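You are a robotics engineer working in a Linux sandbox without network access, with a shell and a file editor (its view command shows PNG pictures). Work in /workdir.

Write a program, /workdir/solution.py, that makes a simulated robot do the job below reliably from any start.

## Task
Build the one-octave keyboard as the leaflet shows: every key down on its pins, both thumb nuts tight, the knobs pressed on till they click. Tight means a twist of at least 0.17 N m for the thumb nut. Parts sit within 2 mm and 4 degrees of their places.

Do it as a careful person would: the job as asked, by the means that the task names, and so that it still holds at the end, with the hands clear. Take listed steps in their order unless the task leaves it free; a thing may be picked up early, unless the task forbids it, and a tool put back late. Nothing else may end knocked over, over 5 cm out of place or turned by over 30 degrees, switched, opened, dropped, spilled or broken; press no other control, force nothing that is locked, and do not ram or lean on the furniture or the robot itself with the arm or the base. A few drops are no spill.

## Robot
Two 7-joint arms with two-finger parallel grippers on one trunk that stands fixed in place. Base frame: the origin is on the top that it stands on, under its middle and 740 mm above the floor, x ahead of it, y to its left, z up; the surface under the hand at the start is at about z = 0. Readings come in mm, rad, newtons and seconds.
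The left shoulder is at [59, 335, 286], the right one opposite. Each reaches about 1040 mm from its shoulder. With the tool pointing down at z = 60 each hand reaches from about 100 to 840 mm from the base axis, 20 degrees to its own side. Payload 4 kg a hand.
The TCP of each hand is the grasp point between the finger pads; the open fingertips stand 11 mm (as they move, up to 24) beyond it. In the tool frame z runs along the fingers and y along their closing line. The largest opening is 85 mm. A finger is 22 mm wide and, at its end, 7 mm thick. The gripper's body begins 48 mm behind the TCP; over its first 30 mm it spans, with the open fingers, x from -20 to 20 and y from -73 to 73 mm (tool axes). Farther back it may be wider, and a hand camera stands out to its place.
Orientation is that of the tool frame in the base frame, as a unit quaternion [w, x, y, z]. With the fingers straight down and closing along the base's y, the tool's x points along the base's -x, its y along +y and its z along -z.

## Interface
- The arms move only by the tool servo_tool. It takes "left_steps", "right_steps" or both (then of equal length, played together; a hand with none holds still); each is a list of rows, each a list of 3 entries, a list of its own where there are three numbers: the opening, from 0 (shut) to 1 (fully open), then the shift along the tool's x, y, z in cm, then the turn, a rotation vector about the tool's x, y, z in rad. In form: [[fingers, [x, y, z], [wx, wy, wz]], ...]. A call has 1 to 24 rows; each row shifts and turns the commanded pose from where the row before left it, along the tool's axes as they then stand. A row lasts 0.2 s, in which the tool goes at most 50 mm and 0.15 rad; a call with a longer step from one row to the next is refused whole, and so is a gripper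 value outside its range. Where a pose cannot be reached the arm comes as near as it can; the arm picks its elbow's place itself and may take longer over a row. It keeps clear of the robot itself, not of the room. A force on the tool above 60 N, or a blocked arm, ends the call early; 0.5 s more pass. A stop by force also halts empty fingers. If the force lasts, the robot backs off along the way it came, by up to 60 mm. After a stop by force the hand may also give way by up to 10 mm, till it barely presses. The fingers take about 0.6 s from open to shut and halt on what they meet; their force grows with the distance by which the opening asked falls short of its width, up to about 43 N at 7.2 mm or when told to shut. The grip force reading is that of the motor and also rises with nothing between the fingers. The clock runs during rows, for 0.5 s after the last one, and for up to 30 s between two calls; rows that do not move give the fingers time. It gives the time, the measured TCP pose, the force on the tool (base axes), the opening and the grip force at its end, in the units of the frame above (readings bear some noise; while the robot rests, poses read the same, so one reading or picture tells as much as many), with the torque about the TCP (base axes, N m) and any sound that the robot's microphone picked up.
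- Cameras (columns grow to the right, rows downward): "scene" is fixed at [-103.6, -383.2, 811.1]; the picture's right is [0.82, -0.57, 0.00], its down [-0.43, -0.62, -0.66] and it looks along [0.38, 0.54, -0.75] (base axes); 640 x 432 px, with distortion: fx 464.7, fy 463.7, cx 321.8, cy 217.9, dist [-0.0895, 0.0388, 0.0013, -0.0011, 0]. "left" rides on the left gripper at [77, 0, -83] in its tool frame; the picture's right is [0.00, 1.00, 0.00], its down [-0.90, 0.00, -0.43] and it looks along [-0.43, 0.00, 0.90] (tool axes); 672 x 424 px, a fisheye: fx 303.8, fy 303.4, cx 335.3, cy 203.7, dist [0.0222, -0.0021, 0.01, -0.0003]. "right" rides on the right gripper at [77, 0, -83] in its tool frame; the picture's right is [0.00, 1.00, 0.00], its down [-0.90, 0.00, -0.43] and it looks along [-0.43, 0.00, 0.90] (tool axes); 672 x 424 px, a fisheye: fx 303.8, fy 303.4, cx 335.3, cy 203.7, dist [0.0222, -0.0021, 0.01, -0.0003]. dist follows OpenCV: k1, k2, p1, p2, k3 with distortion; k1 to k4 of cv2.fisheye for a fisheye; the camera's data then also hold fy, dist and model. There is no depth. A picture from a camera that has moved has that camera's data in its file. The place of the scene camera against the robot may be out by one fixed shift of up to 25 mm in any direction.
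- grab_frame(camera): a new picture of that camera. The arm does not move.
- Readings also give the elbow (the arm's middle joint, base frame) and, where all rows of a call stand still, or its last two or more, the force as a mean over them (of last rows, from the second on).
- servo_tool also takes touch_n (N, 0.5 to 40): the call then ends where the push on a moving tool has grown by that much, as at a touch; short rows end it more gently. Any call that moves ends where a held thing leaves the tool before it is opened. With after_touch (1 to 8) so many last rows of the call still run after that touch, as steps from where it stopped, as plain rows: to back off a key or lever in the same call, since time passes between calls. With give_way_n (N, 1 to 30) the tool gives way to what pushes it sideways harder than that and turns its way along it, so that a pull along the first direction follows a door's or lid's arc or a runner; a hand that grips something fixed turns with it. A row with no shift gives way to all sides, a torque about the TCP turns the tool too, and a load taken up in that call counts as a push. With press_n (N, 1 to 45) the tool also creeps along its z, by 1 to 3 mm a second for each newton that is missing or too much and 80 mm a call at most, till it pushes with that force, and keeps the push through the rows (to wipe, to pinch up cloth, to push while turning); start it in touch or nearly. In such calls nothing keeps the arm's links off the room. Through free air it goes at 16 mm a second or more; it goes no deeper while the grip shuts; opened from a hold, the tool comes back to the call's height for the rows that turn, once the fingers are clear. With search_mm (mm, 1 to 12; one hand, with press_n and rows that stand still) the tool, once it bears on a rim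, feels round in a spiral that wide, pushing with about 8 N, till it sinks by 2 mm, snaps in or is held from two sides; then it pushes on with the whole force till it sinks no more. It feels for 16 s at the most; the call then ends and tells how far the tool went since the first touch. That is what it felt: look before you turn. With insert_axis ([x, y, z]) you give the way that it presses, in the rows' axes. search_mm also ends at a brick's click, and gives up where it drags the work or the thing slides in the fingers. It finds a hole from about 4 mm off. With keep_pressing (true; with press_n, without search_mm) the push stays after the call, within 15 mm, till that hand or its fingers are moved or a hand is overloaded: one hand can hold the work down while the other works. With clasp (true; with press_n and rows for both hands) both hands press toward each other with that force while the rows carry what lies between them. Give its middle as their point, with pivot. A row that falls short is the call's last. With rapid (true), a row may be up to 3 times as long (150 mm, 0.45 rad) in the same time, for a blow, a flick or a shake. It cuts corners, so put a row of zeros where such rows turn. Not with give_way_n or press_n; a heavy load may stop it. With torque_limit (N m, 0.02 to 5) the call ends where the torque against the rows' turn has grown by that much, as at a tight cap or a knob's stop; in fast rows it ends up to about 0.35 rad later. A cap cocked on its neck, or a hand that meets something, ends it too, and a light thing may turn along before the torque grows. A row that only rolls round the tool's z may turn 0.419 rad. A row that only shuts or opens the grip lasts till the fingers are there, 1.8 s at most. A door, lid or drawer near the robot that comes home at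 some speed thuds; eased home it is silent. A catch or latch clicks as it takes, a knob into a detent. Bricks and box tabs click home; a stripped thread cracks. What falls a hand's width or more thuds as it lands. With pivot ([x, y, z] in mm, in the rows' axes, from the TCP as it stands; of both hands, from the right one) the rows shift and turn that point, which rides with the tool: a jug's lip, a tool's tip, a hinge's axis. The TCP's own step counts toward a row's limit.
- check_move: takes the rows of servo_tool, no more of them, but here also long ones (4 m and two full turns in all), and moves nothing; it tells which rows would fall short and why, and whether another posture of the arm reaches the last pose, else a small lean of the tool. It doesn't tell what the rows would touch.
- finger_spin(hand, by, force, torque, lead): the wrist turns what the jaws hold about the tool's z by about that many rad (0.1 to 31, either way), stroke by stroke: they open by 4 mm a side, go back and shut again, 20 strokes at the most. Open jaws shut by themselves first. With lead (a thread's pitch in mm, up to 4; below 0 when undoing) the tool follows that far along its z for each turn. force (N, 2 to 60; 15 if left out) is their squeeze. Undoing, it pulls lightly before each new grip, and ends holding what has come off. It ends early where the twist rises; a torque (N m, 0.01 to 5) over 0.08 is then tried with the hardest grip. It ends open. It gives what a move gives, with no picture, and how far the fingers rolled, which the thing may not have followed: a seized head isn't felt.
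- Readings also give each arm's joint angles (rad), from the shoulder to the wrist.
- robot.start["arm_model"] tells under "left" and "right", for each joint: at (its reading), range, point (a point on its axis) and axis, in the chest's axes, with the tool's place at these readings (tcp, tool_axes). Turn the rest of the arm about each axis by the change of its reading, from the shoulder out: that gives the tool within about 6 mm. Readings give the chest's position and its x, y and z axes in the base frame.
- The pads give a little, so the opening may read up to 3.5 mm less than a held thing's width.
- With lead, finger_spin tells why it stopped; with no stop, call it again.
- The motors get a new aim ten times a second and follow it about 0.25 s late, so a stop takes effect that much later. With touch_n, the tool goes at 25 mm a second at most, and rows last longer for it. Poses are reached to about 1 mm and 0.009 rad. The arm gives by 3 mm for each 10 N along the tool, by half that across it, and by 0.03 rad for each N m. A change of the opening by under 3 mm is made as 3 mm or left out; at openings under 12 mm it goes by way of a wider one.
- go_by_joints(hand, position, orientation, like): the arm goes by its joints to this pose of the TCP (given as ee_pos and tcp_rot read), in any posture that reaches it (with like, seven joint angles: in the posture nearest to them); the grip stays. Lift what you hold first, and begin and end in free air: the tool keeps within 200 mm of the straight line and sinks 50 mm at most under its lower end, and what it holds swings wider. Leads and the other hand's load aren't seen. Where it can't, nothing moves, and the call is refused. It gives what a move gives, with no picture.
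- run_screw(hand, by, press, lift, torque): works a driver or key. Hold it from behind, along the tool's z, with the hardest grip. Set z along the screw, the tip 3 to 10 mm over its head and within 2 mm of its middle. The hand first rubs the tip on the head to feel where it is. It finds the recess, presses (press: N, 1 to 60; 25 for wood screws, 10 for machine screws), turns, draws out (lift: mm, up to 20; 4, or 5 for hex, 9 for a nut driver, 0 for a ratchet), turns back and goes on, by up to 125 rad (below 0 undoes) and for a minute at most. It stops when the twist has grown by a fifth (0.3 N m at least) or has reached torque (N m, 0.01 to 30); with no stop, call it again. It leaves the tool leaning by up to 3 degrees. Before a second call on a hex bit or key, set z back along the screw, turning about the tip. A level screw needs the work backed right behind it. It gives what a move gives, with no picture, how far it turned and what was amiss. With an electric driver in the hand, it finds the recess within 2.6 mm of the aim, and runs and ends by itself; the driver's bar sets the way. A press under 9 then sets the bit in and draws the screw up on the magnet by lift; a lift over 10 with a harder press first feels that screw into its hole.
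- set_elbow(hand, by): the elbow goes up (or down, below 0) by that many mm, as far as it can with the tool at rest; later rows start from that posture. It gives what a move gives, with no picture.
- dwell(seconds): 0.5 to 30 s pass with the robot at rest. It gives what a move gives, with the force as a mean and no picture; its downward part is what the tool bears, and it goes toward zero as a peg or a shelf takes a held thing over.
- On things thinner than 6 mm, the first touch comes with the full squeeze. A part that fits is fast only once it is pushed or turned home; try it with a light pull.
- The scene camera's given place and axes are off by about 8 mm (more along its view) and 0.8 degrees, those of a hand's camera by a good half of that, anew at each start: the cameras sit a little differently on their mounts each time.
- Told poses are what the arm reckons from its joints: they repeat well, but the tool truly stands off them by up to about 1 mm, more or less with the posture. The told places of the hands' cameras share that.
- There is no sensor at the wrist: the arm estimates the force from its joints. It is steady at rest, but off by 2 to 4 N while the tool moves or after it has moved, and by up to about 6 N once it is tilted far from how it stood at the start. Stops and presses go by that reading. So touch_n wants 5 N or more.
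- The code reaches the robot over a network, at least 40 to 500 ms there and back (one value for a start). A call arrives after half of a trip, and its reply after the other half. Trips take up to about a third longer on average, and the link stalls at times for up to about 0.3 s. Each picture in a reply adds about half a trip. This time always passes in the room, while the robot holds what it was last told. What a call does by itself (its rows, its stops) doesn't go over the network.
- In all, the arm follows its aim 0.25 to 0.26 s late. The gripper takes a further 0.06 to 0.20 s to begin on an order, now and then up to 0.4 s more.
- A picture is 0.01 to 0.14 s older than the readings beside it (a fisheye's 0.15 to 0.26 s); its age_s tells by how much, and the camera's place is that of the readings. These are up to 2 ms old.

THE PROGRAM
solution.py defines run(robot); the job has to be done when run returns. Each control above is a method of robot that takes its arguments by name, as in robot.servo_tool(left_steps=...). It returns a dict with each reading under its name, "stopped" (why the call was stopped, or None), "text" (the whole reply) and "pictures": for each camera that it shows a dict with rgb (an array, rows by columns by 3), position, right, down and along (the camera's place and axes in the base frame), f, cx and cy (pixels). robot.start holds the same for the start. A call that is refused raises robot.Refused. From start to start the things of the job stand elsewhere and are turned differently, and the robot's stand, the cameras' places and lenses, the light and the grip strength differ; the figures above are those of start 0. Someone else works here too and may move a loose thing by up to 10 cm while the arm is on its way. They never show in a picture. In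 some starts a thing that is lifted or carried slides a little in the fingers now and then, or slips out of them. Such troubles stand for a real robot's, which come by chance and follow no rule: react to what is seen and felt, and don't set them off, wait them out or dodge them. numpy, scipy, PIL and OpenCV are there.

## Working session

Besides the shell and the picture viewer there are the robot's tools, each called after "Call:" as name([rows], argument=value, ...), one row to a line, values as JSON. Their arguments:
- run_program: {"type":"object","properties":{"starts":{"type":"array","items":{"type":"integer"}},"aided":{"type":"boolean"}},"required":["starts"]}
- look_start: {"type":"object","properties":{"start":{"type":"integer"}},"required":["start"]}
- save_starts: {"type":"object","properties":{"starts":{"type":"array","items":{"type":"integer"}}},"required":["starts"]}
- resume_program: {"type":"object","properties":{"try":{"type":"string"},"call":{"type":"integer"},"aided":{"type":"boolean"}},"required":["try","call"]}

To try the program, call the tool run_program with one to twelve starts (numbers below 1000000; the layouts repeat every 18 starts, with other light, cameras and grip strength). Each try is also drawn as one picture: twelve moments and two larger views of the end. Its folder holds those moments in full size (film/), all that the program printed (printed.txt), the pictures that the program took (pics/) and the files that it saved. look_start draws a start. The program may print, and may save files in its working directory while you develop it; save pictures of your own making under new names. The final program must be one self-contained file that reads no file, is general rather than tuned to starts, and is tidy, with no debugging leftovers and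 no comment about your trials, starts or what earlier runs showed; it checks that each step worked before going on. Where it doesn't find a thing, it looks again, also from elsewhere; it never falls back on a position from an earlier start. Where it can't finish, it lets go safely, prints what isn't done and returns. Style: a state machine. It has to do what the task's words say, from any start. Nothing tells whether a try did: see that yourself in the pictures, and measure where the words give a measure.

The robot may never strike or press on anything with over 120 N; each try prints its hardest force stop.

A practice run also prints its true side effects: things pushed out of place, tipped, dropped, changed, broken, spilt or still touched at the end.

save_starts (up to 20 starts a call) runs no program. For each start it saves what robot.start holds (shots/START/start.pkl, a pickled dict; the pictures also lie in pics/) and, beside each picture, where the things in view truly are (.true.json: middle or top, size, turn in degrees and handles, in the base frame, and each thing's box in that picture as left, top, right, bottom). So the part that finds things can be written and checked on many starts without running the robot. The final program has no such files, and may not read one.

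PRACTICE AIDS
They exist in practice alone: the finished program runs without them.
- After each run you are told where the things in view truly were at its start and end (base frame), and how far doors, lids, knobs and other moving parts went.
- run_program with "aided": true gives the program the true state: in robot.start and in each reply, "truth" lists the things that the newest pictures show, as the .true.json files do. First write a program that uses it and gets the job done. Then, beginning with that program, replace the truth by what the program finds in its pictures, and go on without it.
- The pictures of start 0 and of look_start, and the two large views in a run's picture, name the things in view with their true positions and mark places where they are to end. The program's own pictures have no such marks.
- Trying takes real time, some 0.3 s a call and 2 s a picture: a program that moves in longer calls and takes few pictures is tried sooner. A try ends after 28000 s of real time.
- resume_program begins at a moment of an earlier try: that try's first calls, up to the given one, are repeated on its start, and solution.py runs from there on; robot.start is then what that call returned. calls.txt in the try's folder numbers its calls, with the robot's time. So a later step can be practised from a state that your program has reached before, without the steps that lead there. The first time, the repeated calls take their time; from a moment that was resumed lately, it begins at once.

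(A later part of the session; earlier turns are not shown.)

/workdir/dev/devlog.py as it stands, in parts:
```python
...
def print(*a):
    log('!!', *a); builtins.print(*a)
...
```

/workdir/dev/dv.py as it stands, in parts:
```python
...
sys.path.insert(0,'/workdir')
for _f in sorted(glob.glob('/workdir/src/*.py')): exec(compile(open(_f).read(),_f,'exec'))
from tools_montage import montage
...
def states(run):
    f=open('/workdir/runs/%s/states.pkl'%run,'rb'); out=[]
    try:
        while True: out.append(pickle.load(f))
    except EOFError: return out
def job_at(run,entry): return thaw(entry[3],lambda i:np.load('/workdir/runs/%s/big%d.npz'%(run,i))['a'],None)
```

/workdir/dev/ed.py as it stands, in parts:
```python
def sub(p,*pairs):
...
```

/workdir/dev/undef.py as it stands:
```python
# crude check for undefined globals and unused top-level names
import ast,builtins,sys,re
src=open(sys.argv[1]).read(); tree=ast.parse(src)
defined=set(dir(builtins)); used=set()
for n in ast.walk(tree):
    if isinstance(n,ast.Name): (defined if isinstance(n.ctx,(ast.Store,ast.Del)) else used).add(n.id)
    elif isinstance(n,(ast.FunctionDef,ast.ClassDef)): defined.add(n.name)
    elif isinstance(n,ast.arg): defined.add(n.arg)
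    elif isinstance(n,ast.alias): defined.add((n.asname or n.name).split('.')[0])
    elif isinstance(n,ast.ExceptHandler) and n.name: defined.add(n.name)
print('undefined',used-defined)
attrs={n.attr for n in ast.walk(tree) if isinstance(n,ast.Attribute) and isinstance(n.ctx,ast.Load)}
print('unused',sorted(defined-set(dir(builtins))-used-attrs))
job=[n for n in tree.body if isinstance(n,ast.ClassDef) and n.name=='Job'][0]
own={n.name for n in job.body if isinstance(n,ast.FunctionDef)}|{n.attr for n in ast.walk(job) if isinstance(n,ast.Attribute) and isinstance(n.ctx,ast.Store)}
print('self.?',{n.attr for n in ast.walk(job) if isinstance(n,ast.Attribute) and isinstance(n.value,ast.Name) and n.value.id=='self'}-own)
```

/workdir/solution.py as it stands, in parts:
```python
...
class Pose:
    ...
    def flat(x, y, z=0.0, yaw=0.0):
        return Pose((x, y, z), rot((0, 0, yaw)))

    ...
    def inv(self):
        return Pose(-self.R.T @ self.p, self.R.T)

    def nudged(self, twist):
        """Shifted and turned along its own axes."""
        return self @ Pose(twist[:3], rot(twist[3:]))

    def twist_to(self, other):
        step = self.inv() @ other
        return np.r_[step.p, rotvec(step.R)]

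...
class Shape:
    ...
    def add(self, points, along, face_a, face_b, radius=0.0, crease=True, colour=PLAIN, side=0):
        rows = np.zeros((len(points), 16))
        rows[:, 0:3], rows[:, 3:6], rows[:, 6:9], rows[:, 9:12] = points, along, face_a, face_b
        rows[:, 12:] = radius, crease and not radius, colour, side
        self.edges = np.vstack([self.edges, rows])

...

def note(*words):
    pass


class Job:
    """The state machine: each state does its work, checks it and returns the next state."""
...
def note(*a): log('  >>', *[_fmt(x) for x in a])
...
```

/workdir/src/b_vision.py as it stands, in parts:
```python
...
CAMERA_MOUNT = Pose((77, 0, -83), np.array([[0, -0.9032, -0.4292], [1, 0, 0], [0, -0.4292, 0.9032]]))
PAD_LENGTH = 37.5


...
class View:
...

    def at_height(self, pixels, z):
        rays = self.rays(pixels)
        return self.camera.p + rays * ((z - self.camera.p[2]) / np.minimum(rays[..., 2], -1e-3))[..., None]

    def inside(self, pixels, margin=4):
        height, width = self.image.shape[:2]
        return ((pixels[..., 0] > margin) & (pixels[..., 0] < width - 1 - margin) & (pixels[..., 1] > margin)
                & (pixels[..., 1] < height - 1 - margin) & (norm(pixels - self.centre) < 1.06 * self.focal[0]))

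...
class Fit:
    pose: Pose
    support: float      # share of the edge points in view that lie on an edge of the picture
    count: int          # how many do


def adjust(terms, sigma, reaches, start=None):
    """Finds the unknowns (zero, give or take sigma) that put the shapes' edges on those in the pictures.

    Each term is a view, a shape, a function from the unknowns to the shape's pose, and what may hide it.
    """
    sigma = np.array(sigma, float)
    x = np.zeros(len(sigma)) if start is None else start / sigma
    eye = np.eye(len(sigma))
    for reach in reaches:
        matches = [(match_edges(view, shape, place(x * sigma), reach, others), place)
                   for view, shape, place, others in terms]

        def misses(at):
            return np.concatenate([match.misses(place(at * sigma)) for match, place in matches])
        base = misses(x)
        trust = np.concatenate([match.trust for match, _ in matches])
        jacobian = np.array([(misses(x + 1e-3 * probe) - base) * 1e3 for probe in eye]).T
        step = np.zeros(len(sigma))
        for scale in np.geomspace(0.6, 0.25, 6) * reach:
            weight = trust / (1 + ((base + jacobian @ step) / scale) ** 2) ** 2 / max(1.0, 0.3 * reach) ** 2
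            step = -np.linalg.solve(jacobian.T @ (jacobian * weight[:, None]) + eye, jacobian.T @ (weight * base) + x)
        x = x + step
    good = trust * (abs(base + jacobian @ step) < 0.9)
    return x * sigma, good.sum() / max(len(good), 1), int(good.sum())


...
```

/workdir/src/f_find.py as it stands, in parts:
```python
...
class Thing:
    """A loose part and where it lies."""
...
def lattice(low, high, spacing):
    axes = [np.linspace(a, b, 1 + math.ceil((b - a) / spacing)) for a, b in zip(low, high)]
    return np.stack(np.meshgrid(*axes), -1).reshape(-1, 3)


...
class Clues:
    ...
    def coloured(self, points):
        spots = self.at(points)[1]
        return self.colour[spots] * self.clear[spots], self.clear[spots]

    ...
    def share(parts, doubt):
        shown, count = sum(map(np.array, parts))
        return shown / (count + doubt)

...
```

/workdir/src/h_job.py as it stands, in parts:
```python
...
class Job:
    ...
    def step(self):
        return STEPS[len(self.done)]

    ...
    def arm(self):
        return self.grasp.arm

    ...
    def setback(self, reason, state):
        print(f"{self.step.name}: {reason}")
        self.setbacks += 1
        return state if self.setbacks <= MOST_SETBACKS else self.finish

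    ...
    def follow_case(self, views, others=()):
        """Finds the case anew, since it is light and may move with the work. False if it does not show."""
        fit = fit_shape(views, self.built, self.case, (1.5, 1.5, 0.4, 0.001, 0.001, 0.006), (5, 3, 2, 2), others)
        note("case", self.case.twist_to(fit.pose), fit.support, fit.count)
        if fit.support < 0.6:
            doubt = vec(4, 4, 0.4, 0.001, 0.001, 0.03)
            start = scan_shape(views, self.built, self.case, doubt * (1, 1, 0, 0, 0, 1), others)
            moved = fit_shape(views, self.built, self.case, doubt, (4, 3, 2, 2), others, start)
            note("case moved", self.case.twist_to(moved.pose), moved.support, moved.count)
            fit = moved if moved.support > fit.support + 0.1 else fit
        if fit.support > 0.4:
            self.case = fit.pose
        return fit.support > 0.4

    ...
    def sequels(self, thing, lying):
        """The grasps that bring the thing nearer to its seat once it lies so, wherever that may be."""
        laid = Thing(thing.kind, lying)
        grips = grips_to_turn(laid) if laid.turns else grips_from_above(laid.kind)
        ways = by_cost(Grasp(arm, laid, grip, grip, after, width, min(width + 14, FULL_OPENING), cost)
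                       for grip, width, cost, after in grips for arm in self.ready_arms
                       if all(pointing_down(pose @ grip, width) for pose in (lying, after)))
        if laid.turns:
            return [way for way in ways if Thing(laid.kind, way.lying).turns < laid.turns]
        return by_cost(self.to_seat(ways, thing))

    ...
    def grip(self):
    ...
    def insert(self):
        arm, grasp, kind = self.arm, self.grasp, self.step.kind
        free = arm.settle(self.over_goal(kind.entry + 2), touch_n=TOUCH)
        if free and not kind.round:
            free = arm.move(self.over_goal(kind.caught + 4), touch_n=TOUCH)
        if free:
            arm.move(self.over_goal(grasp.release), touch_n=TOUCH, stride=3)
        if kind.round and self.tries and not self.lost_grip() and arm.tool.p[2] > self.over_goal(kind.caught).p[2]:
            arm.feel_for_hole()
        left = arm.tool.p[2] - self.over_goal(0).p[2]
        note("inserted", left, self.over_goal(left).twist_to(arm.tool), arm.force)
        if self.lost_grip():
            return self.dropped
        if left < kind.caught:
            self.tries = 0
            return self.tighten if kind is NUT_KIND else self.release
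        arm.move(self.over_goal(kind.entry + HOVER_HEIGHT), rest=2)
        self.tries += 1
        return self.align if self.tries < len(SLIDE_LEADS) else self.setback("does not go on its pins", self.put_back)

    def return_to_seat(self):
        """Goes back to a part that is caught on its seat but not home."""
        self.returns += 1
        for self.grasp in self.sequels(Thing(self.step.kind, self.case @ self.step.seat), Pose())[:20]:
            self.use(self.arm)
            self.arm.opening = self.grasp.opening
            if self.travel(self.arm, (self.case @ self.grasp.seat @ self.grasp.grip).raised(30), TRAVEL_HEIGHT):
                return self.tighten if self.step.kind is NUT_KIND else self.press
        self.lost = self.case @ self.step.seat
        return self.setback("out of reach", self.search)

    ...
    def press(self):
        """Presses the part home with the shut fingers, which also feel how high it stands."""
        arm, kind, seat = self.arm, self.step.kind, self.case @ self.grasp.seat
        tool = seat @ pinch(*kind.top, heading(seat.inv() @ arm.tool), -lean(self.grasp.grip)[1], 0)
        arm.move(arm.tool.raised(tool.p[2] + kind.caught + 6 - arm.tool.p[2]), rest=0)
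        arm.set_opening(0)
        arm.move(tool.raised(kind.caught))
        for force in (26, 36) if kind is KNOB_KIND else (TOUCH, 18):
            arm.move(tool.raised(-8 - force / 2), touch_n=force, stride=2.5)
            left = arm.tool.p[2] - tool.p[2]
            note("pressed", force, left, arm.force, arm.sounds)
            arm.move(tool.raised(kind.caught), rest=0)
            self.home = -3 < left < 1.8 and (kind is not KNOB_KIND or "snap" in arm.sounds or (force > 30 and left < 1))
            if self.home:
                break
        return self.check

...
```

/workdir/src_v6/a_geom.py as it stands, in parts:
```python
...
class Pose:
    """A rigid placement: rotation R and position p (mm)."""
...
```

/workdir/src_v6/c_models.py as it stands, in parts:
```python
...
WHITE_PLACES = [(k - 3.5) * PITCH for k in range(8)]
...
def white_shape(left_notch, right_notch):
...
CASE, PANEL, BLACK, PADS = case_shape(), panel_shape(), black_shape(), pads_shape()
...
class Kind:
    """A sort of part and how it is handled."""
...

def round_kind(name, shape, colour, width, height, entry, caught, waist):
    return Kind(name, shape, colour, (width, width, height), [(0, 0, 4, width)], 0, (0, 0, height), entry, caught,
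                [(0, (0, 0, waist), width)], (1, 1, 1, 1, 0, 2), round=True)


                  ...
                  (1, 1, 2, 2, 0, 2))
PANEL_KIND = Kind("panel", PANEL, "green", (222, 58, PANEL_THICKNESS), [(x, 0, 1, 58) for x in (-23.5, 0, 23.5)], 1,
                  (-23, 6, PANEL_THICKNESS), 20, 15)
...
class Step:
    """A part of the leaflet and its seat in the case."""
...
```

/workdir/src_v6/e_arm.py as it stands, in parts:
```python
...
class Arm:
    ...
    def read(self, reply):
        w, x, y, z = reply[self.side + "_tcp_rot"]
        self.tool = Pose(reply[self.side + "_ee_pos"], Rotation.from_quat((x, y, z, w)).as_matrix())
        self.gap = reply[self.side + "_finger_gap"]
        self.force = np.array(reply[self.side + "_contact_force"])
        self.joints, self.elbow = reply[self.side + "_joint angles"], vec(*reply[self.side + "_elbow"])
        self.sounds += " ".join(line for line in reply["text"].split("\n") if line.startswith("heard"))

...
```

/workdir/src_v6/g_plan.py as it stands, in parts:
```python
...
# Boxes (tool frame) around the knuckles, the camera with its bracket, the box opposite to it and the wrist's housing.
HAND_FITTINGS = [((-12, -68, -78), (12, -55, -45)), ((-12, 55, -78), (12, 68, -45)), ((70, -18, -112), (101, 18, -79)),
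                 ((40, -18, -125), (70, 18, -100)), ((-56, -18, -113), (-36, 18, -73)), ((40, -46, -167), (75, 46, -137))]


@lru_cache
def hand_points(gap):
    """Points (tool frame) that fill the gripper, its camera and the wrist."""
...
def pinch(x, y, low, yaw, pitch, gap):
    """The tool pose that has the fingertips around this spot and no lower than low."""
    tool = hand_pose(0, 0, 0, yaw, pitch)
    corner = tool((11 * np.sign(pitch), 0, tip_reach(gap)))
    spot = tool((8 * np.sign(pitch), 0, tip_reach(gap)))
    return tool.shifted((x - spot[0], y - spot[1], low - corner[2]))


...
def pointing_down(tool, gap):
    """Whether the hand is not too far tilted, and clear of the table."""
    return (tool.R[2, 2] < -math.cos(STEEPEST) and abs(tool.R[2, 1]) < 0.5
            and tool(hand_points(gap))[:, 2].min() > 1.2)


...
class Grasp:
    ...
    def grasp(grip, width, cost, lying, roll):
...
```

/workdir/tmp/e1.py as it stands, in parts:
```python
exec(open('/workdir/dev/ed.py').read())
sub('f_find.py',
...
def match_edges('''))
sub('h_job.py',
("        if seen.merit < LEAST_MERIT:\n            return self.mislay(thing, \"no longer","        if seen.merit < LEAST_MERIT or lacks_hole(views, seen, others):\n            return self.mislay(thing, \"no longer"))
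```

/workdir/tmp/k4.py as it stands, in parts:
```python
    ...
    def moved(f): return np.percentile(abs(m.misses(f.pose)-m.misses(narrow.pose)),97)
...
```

```bash
cd /workdir; cat > tmp/e2.py <<'EOF'
exec(open('/workdir/dev/ed.py').read())
sub('h_job.py',
("if all(pointing_down(pose @ grip, width) for pose in (lying, after)))","if all(pointing_down(pose @ grip, width) for pose in (lying, after if laid.turns else lying)))"),
("        for self.grasp in self.sequels(Thing(self.step.kind, self.case @ self.step.seat), Pose())[:20]:\n",
 "        seated = Thing(self.step.kind, self.case @ self.step.seat)\n        for self.grasp in self.sequels(seated, seated.pose)[:20]:\n"),
("""        self.lost = self.case @ self.step.seat
        return self.setback("out of reach", self.search)""","""        self.lost = seated.pose
        return self.setback("out of reach", self.search)"""))
EOF
python tmp/e2.py; grep -l "panel: out of reach" runs/*/printed.txt; cat > tmp/r10.py <<'EOF'
exec(open('/workdir/dev/dv.py').read())
for run in sys.argv[1:]:
    for a in states(run):
        if a[2]!='return_to_seat': continue
        job=job_at(run,a); seated=Thing(job.step.kind,job.case@job.step.seat)
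        new=job.sequels(seated,seated.pose); old=job.sequels(seated,Pose())
        print(run,job.step.name,len(old),len(new),[(round(g.cost,2),g.arm.side,g.release) for g in old[:1]+new[:1]])
EOF
python tmp/r10.py $(ls -d runs/019* runs/02[0-2]* | xargs -n1 basename); cat src/e_arm.py src/d_calib.py
```

```text
runs/013_start8/printed.txt
runs/022_start37/printed.txt
runs/022_start46/printed.txt
022_start37 panel 0 40 [(np.float64(0.0), 'left', np.float64(0.0))]
022_start37 panel 0 40 [(np.float64(0.0), 'left', np.float64(0.0))]
022_start37 pitch knob 40 40 [(np.float64(0.0), 'right', np.float64(0.0)), (np.float64(0.0), 'left', np.float64(0.0))]
022_start46 panel 0 40 [(np.float64(0.0), 'right', np.float64(0.0))]
022_start46 panel 0 40 [(np.float64(0.0), 'right', np.float64(0.0))]


# ---------------------------------------------------------------- arms

FINGERS_DOWN = np.diag([-1.0, 1.0, -1.0])
FULL_OPENING = 85.0
UPPER_ARM, FOREARM, WRIST_LENGTH = 420.0, 314.0, 309.5
NEAREST, FARTHEST = 250.0, 725.0    # how near and far from its shoulder a wrist can be


def hand_pose(x, y, z, yaw=0.0, pitch=0.0):
    """Fingers down with the camera looking toward yaw; pitch swings the fingers that way."""
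    return Pose((x, y, z), rot((0, 0, yaw)) @ rot((0, -pitch, 0)) @ FINGERS_DOWN)


def heading(tool):
    return math.atan2(-tool.R[0, 1], tool.R[1, 1])


def lean(tool):
    return rotvec(rot((0, 0, -heading(tool))) @ tool.R @ FINGERS_DOWN)


def efforts(path):
    """How many rows each step of a path needs."""
    steps = np.array([a.twist_to(b) for a, b in zip(path, path[1:])])
    return np.maximum(norm(steps[:, :3]) / 45, norm(steps[:, 3:]) / 0.138)


class Arm:
    """One arm with its gripper and camera. Every move is reckoned from the measured pose."""

    def __init__(self, robot, side):
        self.robot, self.side = robot, side
        self.sign = 1 if side == "left" else -1
        self.shoulder = vec(60, 330 * self.sign, 286)
        self.mount, self.calibrated = CAMERA_MOUNT, False
        self.opening = FULL_OPENING
        self.sounds = ""
        self.barred = []    # poses that the robot has said it cannot get to
        self.read(robot.start)

    def read(self, reply):
        w, x, y, z = reply[self.side + "_tcp_rot"]
        self.tool = Pose(reply[self.side + "_ee_pos"], Rotation.from_quat((x, y, z, w)).as_matrix())
        self.gap = reply[self.side + "_finger_gap"]
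        self.force = np.array(reply[self.side + "_contact_force"])
        self.joints, self.elbow = reply[self.side + "_joint angles"], vec(*reply[self.side + "_elbow"])
        self.sounds += " ".join(line for line in reply["text"].split("\n") if line.startswith("heard"))

    def polar(self, point):
        x, y = point[:2] - self.shoulder[:2]
        return math.hypot(x, y), math.atan2(y, x)

    def span(self, tool):
        return norm(tool((0, 0, -WRIST_LENGTH)) - self.shoulder)

    def bend(self, tool):
        """The angle from the forearm down to the fingers, and the whole angle between them.

        The wrist flips over if the first passes zero.
        """
        out, span = unit(np.r_[tool.p[:2] - self.shoulder[:2], 0]), self.span(tool)
        wrist = tool((0, 0, -WRIST_LENGTH)) - self.shoulder
        fold = math.acos(np.clip((span ** 2 + FOREARM ** 2 - UPPER_ARM ** 2) / (2 * span * FOREARM), -1, 1))
        slope = math.atan2(wrist[2], math.hypot(*wrist[:2])) - fold
        forearm = np.r_[math.cos(slope) * unit(wrist[:2]), math.sin(slope)]
        return (math.atan2(wrist[2], wrist @ out) - fold - math.atan2(tool.R[2, 2], tool.R[:, 2] @ out),
                math.acos(np.clip(forearm @ tool.R[:, 2], -1, 1)))

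    @property
    def flipped(self):
        return self.joints[5] < -0.1 or abs(self.joints[4]) > 1.6

    def swing(self, tool, near=2.9):
        """How far the wrist is wound from looking straight away from the shoulder; it can go about one turn."""
        return near + wrap(self.sign * (heading(tool) - self.polar(tool.p)[1]) - near)

    def winding(self):
        return self.swing(self.tool, math.pi - 0.15 - self.joints[6] - self.joints[4] * math.cos(self.joints[5]))

    def within_reach(self, tool, nearest=NEAREST + 6, farthest=FARTHEST - 6):
        """The pose, shifted away from the shoulder or toward it as far as the arm needs."""
        out = unit(np.r_[tool.p[:2] - self.shoulder[:2], 0])
        wrist = tool((0, 0, -WRIST_LENGTH)) - self.shoulder
        span = min(max(norm(wrist), nearest), farthest)
        along = wrist @ out
        if span == norm(wrist) or along ** 2 + span ** 2 < wrist @ wrist:
            return tool
        return tool.shifted(out * (math.sqrt(along ** 2 + span ** 2 - wrist @ wrist) - along))

    def leg(self, start, goal, swing, goal_swing):
        """Poses a row apart along the straight way, bent where it would pass too near the shoulder."""
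        (r0, a0), (r1, a1) = self.polar(start.p), self.polar(goal.p)
        leans, spans = (lean(start), lean(goal)), (self.span(start), self.span(goal))
        arc = max(min(abs(a1 - a0), 3.0), 1e-6)

        def at(t):
            inverse = (math.sin((1 - t) * arc) / r0 + math.sin(t * arc) / r1) / math.sin(arc)
            radius, azimuth = max(1 / inverse, min(r0, r1, 200) - 1), a0 + (a1 - a0) * t
            yaw = azimuth + self.sign * (swing + (goal_swing - swing) * t)
            place = self.shoulder[:2] + radius * vec(math.cos(azimuth), math.sin(azimuth))
            pose = Pose((*place, start.p[2] + (goal.p[2] - start.p[2]) * t),
                        rot((0, 0, yaw)) @ rot(leans[0] + (leans[1] - leans[0]) * t) @ FINGERS_DOWN)
            return self.within_reach(pose, min(NEAREST + 6, *spans) - 0.5, max(FARTHEST - 6, *spans) + 0.5)
        times = np.linspace(0, 1, 5 + int(norm(goal.p - start.p) / 15 + abs(goal_swing - swing) * 10))
        effort = np.r_[0, np.cumsum(efforts([at(t) for t in times]) + 1e-6)]
        marks = np.linspace(0, effort[-1], math.ceil(effort[-1]) + 1)[1:-1]
        return [at(t) for t in np.interp(marks, effort, times)] + [goal]

    def path(self, stops, swing, goal_swing, turn_at):
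        """Poses from stop to stop; the wrist winds to its new swing after the stop with that number."""
        swings = [self.swing(pose, swing if i <= turn_at else goal_swing) for i, pose in enumerate(stops)]
        return [pose for i in range(len(stops) - 1) if stops[i] is not stops[i + 1]
                for pose in self.leg(stops[i], stops[i + 1], swings[i], swings[i + 1])]

    def rows(self, path):
        steps = [a.twist_to(b) for a, b in zip([self.tool] + path, path)]
        return [[self.opening / FULL_OPENING, (step[:3] / 10).tolist(), step[3:].tolist()] for step in steps]

    def can_follow(self, path):
        """Asks the robot whether the whole path is in reach."""
        path = [self.tool] + path
        while len(path) > 25:
            bends = [norm(a.p + c.p - 2 * b.p) + norm(a.p - c.p) / 8 + 30 * norm(a.twist_to(c)[3:])
                     for a, b, c in zip(path, path[1:], path[2:])]
            del path[1 + int(np.argmin(bends))]
        try:
            return "short" not in self.robot.check_move(**{self.side + "_steps": self.rows(path[1:])})["text"]
        except self.robot.Refused:
            return False

    def follow(self, path, rest=0, stride=49.5, **options):
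        """True if the path was run to its end."""
        fine = []
        for start, goal in zip([self.tool] + path, path):
            step = start.twist_to(goal)
            count = math.ceil(max(norm(step[:3]) / stride, norm(step[3:]) / 0.149, 1e-9))
            fine += [start.nudged(step * k / count) for k in range(1, count + 1)]
        rows = self.rows(fine + fine[-1:] * rest)
        for first in range(0, len(rows), 24):
            reply = self.robot.servo_tool(**{self.side + "_steps": rows[first:first + 24]}, **options)
            self.read(reply)
            if reply["stopped"] or "out of reach" in reply["text"]:
                return False
        return True

    def go_or_return(self, path):
        """The same through free air. Where the arm cannot go on, it goes back the way it came."""
        path = [self.tool] + path
        if self.follow(path[1:], rest=2):
            return True
        reached = int(np.argmin([norm(self.tool.twist_to(pose) * (1, 1, 1, 100, 100, 100)) for pose in path]))
        self.follow(path[max(reached - 1, 0)::-1])
        return False

    def move(self, goal, rest=1, **options):
        """A short, straight move."""
        return self.follow([goal], rest, **options)

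    def settle(self, goal, **options):
        """The same, made good if the arm ends beside its aim."""
        for _ in range(3):
            if not self.move(goal, **options):
                return False
            miss = goal.twist_to(self.tool)
            if norm((self.tool.p - goal.p)[:2]) < 0.35 and abs(miss[2]) < 0.8 and norm(miss[3:]) < 0.005:
                break
        return True

    def set_opening(self, opening):
        self.opening = min(max(float(opening), 0.0), FULL_OPENING)
        self.move(self.tool, rest=0)

    def feel_for_hole(self):
        """Lets what is held feel its way round on the rim that it stands on."""
        self.read(self.robot.servo_tool(**{self.side + "_steps": self.rows([self.tool] * 3)}, press_n=8, search_mm=3.5,
                                        insert_axis=(-self.tool.R[2]).tolist()))

    def spin(self, torque):
        """Screws on what is between the fingers. Tells how far they rolled, and why they stopped if they did."""
        reply = self.robot.finger_spin(hand=self.side, by=7.8, force=15, torque=torque, lead=THREAD_PITCH)
        self.read(reply)
        self.opening = self.gap
        told = dict(re.findall(r"^([a-z ]+): (.*)$", reply["text"], re.MULTILINE))
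        return float(told.get("fingers rolled", 0)), told.get("stopped", "")

    def look(self):
        picture = self.robot.grab_frame(camera=self.side)["pictures"][self.side]
        return View(picture, self.tool, self.mount, self.gap)

    def straighten(self):
        """Brings the joints back to their usual posture; the hand ends where it was.

        A flipped wrist is first stretched in line with the forearm, where it can roll back on the spot.
        """
        home, way = self.tool, []
        x, y, z, w = Rotation.from_matrix(home.R).as_quat()
        like = [-self.sign * self.polar(home.p)[1], 0.2, 0, 1.8, 0, 1.2, 2.9 - self.swing(home)]
        if self.flipped:
            wrist = Pose(home((0, 0, -WRIST_LENGTH)))
            forearm = unit(wrist.p - self.elbow)
            turn = unit(np.cross(home.R[:, 2], forearm)) * (math.acos(home.R[:, 2] @ forearm) - 0.2)
            way = [wrist @ Pose(R=rot(share * turn)) @ wrist.inv() @ home for share in np.linspace(0, 1, 14)]
            self.follow(way[1:])
        try:
            self.read(self.robot.go_by_joints(hand=self.side, position=home.p.tolist(), orientation=[w, x, y, z], like=like))
        except self.robot.Refused:
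            if way:
                self.follow(way[-2::-1])

    def facing(self, radius, azimuth, z, swing, pitch=0.0):
        """A pose given from the shoulder; the azimuth counts toward the arm's own side."""
        x, y = self.shoulder[:2] + radius * vec(math.cos(azimuth), math.sin(self.sign * azimuth))
        return hand_pose(x, y, z, self.sign * (azimuth + swing), pitch)


def calibrate(views, case):
    """The camera's true place on its hand, and the case's pose, from views of the case and of the open pads."""
    sigma = np.r_[6, 6, 1, 0.004, 0.004, 0.04, 4, 4, 4, 0.008, 0.008, 0.008,
                  np.tile((0.3, 0.3, 0.3, 0.001, 0.001, 0.001), len(views))]
    mount = views[0].tool.inv() @ views[0].camera
    x = np.zeros(len(sigma))

    def case_term(i, view):
        return view, CASE, lambda at: (view.camera @ mount.nudged(at[6:12] + at[12 + 6 * i:18 + 6 * i]).inv()
                                       @ view.tool.inv() @ case.nudged(at[:6])), ()
    for i, view in enumerate(views):
        fits = [fit_shape([view], CASE, case, (10, 10, 6, 0.015, 0.015, 0.05), (16, 12, 9, 6, 4, 3),
                          start=case.shifted((dx, dy, 0))) for dx in (-9, 0, 9) for dy in (-9, 0, 9)]
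        seen = max(fits, key=lambda fit: fit.support).pose
        x[12 + 6 * i:18 + 6 * i] = view.camera.twist_to(case @ seen.inv() @ view.camera)
    terms = [case_term(i, view) for i, view in enumerate(views)]
    x, _, _ = adjust(terms, sigma, (3, 3, 3), x)
    terms += [(view, PADS, lambda at, view=view: view.camera @ mount.nudged(at[6:12]).inv(), ()) for view in views]
    x, support, _ = adjust(terms, sigma, (5, 3, 2, 2), x)
    return mount.nudged(x[6:12]), case.nudged(x[:6]), support
```

```bash
cd /workdir; cat > dev/final.py <<'EOF'
import glob,re
s=''.join(open(f).read() for f in sorted(glob.glob('/workdir/src/*.py')))
s=s.replace('def note(*words):\n    pass\n\n\n','')
s=re.sub(r'^ +note\(.*\)\n','',s,flags=re.M)
open('/workdir/solution.py','w').write(s)
EOF
python dev/final.py; python dev/undef.py solution.py; grep -n "note" solution.py; awk 'length>120' solution.py | wc -l; awk 'length>125{print FILENAME":"FNR": "length}' solution.py; python - <<'EOF'
import re,collections
s=open('/workdir/solution.py').read()
w=collections.Counter(re.findall(r'[A-Za-z_][A-Za-z_0-9]*',s))
import ast
t=ast.parse(s); names=set()
for n in ast.walk(t):
    if isinstance(n,(ast.FunctionDef,ast.ClassDef)): names.add(n.name)
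    if isinstance(n,ast.Name) and isinstance(n.ctx,ast.Store): names.add(n.id)
    if isinstance(n,ast.Attribute) and isinstance(n.ctx,ast.Store): names.add(n.attr)
    if isinstance(n,ast.arg): names.add(n.arg)
    if isinstance(n,ast.alias): names.add(n.asname or n.name)
print([n for n in names if w[n]<2])
loads={n.attr for n in ast.walk(t) if isinstance(n,ast.Attribute) and isinstance(n.ctx,ast.Load)}
print({n.attr for n in ast.walk(t) if isinstance(n,ast.Attribute) and isinstance(n.ctx,ast.Store)}-loads)
print([n.target.id for n in ast.walk(t) if isinstance(n,ast.AnnAssign) and n.target.id not in loads])
EOF
grep -n "\.count\b" solution.py; python -m pyflakes solution.py 2>&1 | head; grep -n "force\|at_height\|PAD_LENGTH" dev/*.py tmp/drop_all.py | head
```

```text
undefined set()
unused ['PAD_LENGTH', '_', '__call__', '__init__', '__matmul__', 'at_height', 'run']
self.? set()
564:STEPS = ([Step("white key " + note, kind, Pose((x, REAR_PIN_ROW - WHITE_HOLE, FELT_TOP)))
565:          for note, kind, x in zip("C D E F G A B C'".split(), (C_KEY, D_KEY, E_KEY, C_KEY, D_KEY, D_KEY, E_KEY, TOP_KEY),
567:         + [Step(f"black key {note}#", BLACK_KIND, Pose((x, REAR_PIN_ROW - BLACK_HOLE, FELT_TOP)))
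568:            for note, x in zip("CDFGA", BLACK_PLACES)]
17
solution.py:1562: 129
['__matmul__', 'at_height', '__call__', 'PAD_LENGTH']
{'force'}
[]
1623:        surplus = [thing for thing in self.things if kinds.count(thing.kind) > self.wanted.count(thing.kind)
python3.13: No module named pyflakes
dev/arm0.py:37:        self.force = np.array(reply[self.side + "_contact_force"])
dev/arm0.py:86:        print('%s %s t=%.1f (%.1f) at %s yaw %.2f err %s %s F %s T %s gap %.1f/%.0f %s' % (self.side[0], tag, r['clock'], time.time() - t0, self.tool.p, self.yaw, np.round(self.tool.p - want.p, 1), np.round(want.twist_to(self.tool)[3:] * 1e3), self.force, r[self.side + '_wrist_torque'], self.gap, r[self.side + '_grip_force'], extra(r) or ''))
dev/base.py:41:            print(s.side,'go',np.round(s.p,1),'->',s.mp,np.round(Rot.from_matrix(s.R.T@s.mR).as_rotvec(),4),r['stopped'],'clock',r['clock'],'real %.2f'%(time.time()-t),'F',r[s.side+'_contact_force'],'T',r[s.side+'_wrist_torque'],'gap',r[s.side+'_finger_gap'],r[s.side+'_grip_force'],extra(r))
dev/base.py:56:        print('   dwell',np.round(s.mp-s.p,1),np.round(Rot.from_matrix(s.R.T@s.mR).as_rotvec(),4),'F',r[s.side+'_contact_force'],'gap',r[s.side+'_finger_gap'],extra(r))
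dev/devlog.py:28:                log('#%d' % _N['calls'], s[0], name if name != 'servo_tool' else '%d rows' % len(k[s + '_steps']), o or '', 't=%.1f' % r['clock'], r[s + '_ee_pos'], 'F', r[s + '_contact_force'], 'gap %.1f/%.0f' % (r[s + '_finger_gap'], r[s + '_grip_force']), 'J', np.round(r[s + '_joint angles'], 1), extra(r) or '')
dev/exp1.py:51:                r = robot.finger_spin(hand=a.side, by=20, force=15, torque=0.22, lead=1.0)
dev/exp2.py:6:def press(a, name, spot, yaw, force):
dev/exp2.py:10:    a.go(hand_pose(*spot[:2], spot[2] + 24 - 14, yaw), still=0, touch_n=force, tag='press ' + name)
dev/exp2.py:65:                r = robot.finger_spin(hand=a.side, by=mode, force=15, torque=0.25, lead=1.5)
dev/exp_common.py:36:        ps = [v.at_height(c, 12) for c, s in zip(cen[1:], st[1:]) if s[4] > 150]
```

```bash
cd /workdir; awk 'length>120{print FILENAME":"FNR": "$0}' src/*.py; grep -n "adjust(\|Fit(" src/*.py
```

```text
src/c_models.py:153:     return Kind("white key", white_shape(left_notch, right_notch), "white", (22.5, 128, 16), holds, 0, (x, 8, 16), 22, 10,
src/c_models.py:163: BLACK_KIND = Kind("black key", BLACK, "black", (10.6, 80.8, 28), [(0, y, 20, 10.5) for y in (-6, -20, 6)], 0, (0, 0, 28),
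src/c_models.py:184:           for note, kind, x in zip("C D E F G A B C'".split(), (C_KEY, D_KEY, E_KEY, C_KEY, D_KEY, D_KEY, E_KEY, TOP_KEY),
src/e_arm.py:207:             self.read(self.robot.go_by_joints(hand=self.side, position=home.p.tolist(), orientation=[w, x, y, z], like=like))
src/f_find.py:208:         for colour, stripes in (("red", ((-70, -50), (-30, -14), (26, 46))), ("green", ((-83, -70), (-50, -30), (-14, 26)))):
src/f_find.py:381:         return share((clue.coloured(points + 0.3 * min(kind.size) * Z) for clue in clues), 0.5) * free - 0.5 * (1 - free)
src/f_find.py:408:                             for groups, most in ((ways, 90 if shift else 5), (places[order, :2] // 60, 12 if shift else 4))))
src/g_plan.py:14:                  ((40, -18, -125), (70, 18, -100)), ((-56, -18, -113), (-36, 18, -73)), ((40, -46, -167), (75, 46, -137))]
src/g_plan.py:85:     for which, choices in ((0, height + vec(20, 40, 70, 110)), (1, shifts), (2, shifts), (0, height + vec(0, 20, 40, 70))):
src/g_plan.py:177:             corners = lying(np.vstack([lattice(low, high, 999) for low, high in kind.shape.blocks if low[1] < y < high[1]]))
src/g_plan.py:180:             yield lying.inv() @ pinch((left[0] + right[0]) / 2, y, low, yaw, pitch, width), width, 9 + 4 * abs(pitch), lying
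src/g_plan.py:197:             gaps = [(min(width + spare + round(10 * abs(roll)), FULL_OPENING), toll) for spare, toll in ((14, 0), (8, 0.4))]
src/g_plan.py:240:     """How to draw a thing into the open with the shut fingertips on its top: the shift, and the arms and poses for it."""
src/g_plan.py:293:     return min((case @ Pose.flat(far * math.cos(angle), far * math.sin(angle), 0, turn) for far, angle, turn in moves), key=cost)
src/h_job.py:235:             fits = [fit_shape(best_views(top.views, guess.p) or views, self.built, guess, (5, 5, 0.5, 0.001, 0.001, 0.04))
src/h_job.py:315:                     self.case = self.case.nudged(self.case.twist_to(arm.tool @ self.grasp.grip.inv()) * (1, 1, 0, 0, 0, 1))
src/h_job.py:588:         """The nut is tight when a fresh try no longer turns it. The hand drifts as it spins and is set right in between."""
src/b_vision.py:240:def adjust(terms, sigma, reaches, start=None):
src/b_vision.py:269:    twist, support, count = adjust(terms, sigma, reaches, None if start is None else guess.twist_to(start))
src/b_vision.py:270:    return Fit(guess.nudged(twist), support, count)
src/d_calib.py:19:    x, _, _ = adjust(terms, sigma, (3, 3, 3), x)
src/d_calib.py:21:    x, support, _ = adjust(terms, sigma, (5, 3, 2, 2), x)
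```

```bash
cd /workdir; cp -r src src_v7; cat > tmp/e3.py <<'EOF'
exec(open('/workdir/dev/ed.py').read())
sub('b_vision.py',
("PAD_LENGTH = 37.5\n",""),
(("    def at_height(","    def inside("),""),
("    count: int          # how many do\n",""),
("    return x * sigma, good.sum() / max(len(good), 1), int(good.sum())","    return x * sigma, good.sum() / max(len(good), 1)"),
("twist, support, count = adjust","twist, support = adjust"),
("Fit(guess.nudged(twist), support, count)","Fit(guess.nudged(twist), support)"))
sub('d_calib.py',("x, _, _ = adjust","x, _ = adjust"),("x, support, _ = adjust","x, support = adjust"))
sub('c_models.py',
(('    return Kind("white key"','def round_kind'),'''    return Kind("white key", white_shape(left_notch, right_notch), "white", (22.5, 128, 16), holds, 0, (x, 8, 16),
                22, 10, pinches + [(0, (0, -40, 8), 22.4), (2, (0, -40, 8), 16)], (2, 2, 1, 1.5, 0, 2))


'''),
(('BLACK_KIND = Kind(','PANEL_KIND = '),'''BLACK_KIND = Kind("black key", BLACK, "black", (10.6, 80.8, 28), [(0, y, 20, 10.5) for y in (-6, -20, 6)], 0,
                  (0, 0, 28), 22, 10,
                  [(1, (0, 0, 8), 80.5), (2, (0, -8, 14), 28), (0, (0, -22, 14), 10.5), (0, (0, 8, 14), 10.5)],
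                  (1, 1, 2, 2, 0, 2))
'''),
(('          for note, kind, x in zip("C D','         + [Step(f"black'),'''          for note, kind, x in zip("C D E F G A B C'".split(),
                                   (C_KEY, D_KEY, E_KEY, C_KEY, D_KEY, D_KEY, E_KEY, TOP_KEY), WHITE_PLACES)]
'''))
sub('e_arm.py',
('        self.force = np.array(reply[self.side + "_contact_force"])\n',''),
("position=home.p.tolist(), orientation=[w, x, y, z], like=like))","position=home.p.tolist(), orientation=[w, x, y, z],\n                                              like=like))"))
sub('f_find.py',
('''(26, 46))), ("green", ((-83''','''(26, 46))),\n                                ("green", ((-83'''),
('''        return share((clue.coloured(points + 0.3 * min(kind.size) * Z) for clue in clues), 0.5) * free - 0.5 * (1 - free)
''','''        shown = share((clue.coloured(points + 0.3 * min(kind.size) * Z) for clue in clues), 0.5)
        return shown * free - 0.5 * (1 - free)
'''),
("((ways, 90 if shift else 5), (places","((ways, 90 if shift else 5),\n                                                 (places"))
sub('g_plan.py',
(("HAND_FITTINGS = [","@lru_cache"),'''HAND_FITTINGS = [((-12, -68, -78), (12, -55, -45)), ((-12, 55, -78), (12, 68, -45)),
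                 ((70, -18, -112), (101, 18, -79)), ((40, -18, -125), (70, 18, -100)),
                 ((-56, -18, -113), (-36, 18, -73)), ((40, -46, -167), (75, 46, -137))]


'''),
("(1, shifts), (2, shifts), (0, height","(1, shifts), (2, shifts),\n                           (0, height"),
("            corners = lying(np.vstack([lattice(low, high, 999) for low, high in kind.shape.blocks if low[1] < y < high[1]]))\n",
 "            blocks = [(low, high) for low, high in kind.shape.blocks if low[1] < y < high[1]]\n            corners = lying(np.vstack([lattice(low, high, 999) for low, high in blocks]))\n"),
("            yield lying.inv() @ pinch((left[0] + right[0]) / 2, y, low, yaw, pitch, width), width, 9 + 4 * abs(pitch), lying\n",
 "            tool = pinch((left[0] + right[0]) / 2, y, low, yaw, pitch, width)\n            yield lying.inv() @ tool, width, 9 + 4 * abs(pitch), lying\n"),
("FULL_OPENING), toll) for spare","FULL_OPENING), toll)\n                    for spare"),
('"""How to draw a thing into the open with the shut fingertips on its top: the shift, and the arms and poses for it."""','"""How to draw a thing into the open with the shut fingertips on its top: the shift, and arms and poses for it."""'),
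("    return min((case @ Pose.flat(far * math.cos(angle), far * math.sin(angle), 0, turn) for far, angle, turn in moves), key=cost)\n",
 "    goals = [case @ Pose.flat(far * math.cos(angle), far * math.sin(angle), 0, turn) for far, angle, turn in moves]\n    return min(goals, key=cost)\n"))
sub('h_job.py',
("guess, (5, 5, 0.5, 0.001, 0.001, 0.04))\n                    for guess in guesses]","guess,\n                              (5, 5, 0.5, 0.001, 0.001, 0.04)) for guess in guesses]"),
("                    self.case = self.case.nudged(self.case.twist_to(arm.tool @ self.grasp.grip.inv()) * (1, 1, 0, 0, 0, 1))\n",
 "                    slide = self.case.twist_to(arm.tool @ self.grasp.grip.inv())\n                    self.case = self.case.nudged(slide * (1, 1, 0, 0, 0, 1))\n"),
('"""The nut is tight when a fresh try no longer turns it. The hand drifts as it spins and is set right in between."""','"""The nut is tight when a fresh try no longer turns it. In between, the hand is centred on it again."""'),
("fit.support, fit.count)","fit.support)"),("moved.support, moved.count)","moved.support)"),
(", arm.force)\n",")\n"),("left, arm.force, arm.sounds","left, arm.sounds"))
EOF
python tmp/e3.py && python dev/final.py && python dev/undef.py solution.py; awk 'length>120{print FILENAME":"FNR": "$0}' solution.py; grep -n "force\b" dev/persist.py dev/devlog.py | head -3; grep -n "open(\|pickle\|truth\|start[0-9]\|trial\|debug" solution.py; wc solution.py; python tmp/r6.py | head -3; python tmp/q5.py 021_start202; sed -n 1,14p solution.py
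```

```text
undefined set()
unused ['_', '__call__', '__init__', '__matmul__', 'run']
self.? set()
dev/devlog.py:28:                log('#%d' % _N['calls'], s[0], name if name != 'servo_tool' else '%d rows' % len(k[s + '_steps']), o or '', 't=%.1f' % r['clock'], r[s + '_ee_pos'], 'F', r[s + '_contact_force'], 'gap %.1f/%.0f' % (r[s + '_finger_gap'], r[s + '_grip_force']), 'J', np.round(r[s + '_joint angles'], 1), extra(r) or '')
  2208  13505 109870 solution.py
search 20 white key D
search 32 white key F
[ 317.993 -214.529   11.806] [1.    0.001 0.001] 0.4272436740924125
021_start202 12:2.3 17:8.1Sf maxT 2.7
import math
import re
from collections import defaultdict
from dataclasses import dataclass, field, replace
from functools import cached_property, lru_cache
from itertools import product

import cv2
import numpy as np
from scipy.spatial.transform import Rotation

# ---------------------------------------------------------------- poses
```

```bash
cd /workdir; python - <<'EOF'
p='/workdir/src/a_geom.py'; s=open(p).read()
s='''"""Builds the one-octave keyboard in the leaflet's order: white keys, black keys, panel, thumb nuts, knobs.

The hands' cameras find the case and the parts by fitting the edges of their shapes to pictures. The state machine
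in Job fetches each part, looks at it over its seat, sets it on, presses or screws it home and checks it.
Lengths are in mm, angles in rad, forces in N.
"""
'''+s
open(p,'w').write(s)
EOF
python dev/final.py; python -c "import solution; print(len(solution.STEPS))"; cp solution.py tmp/solution_023.py
```

```text
19
```

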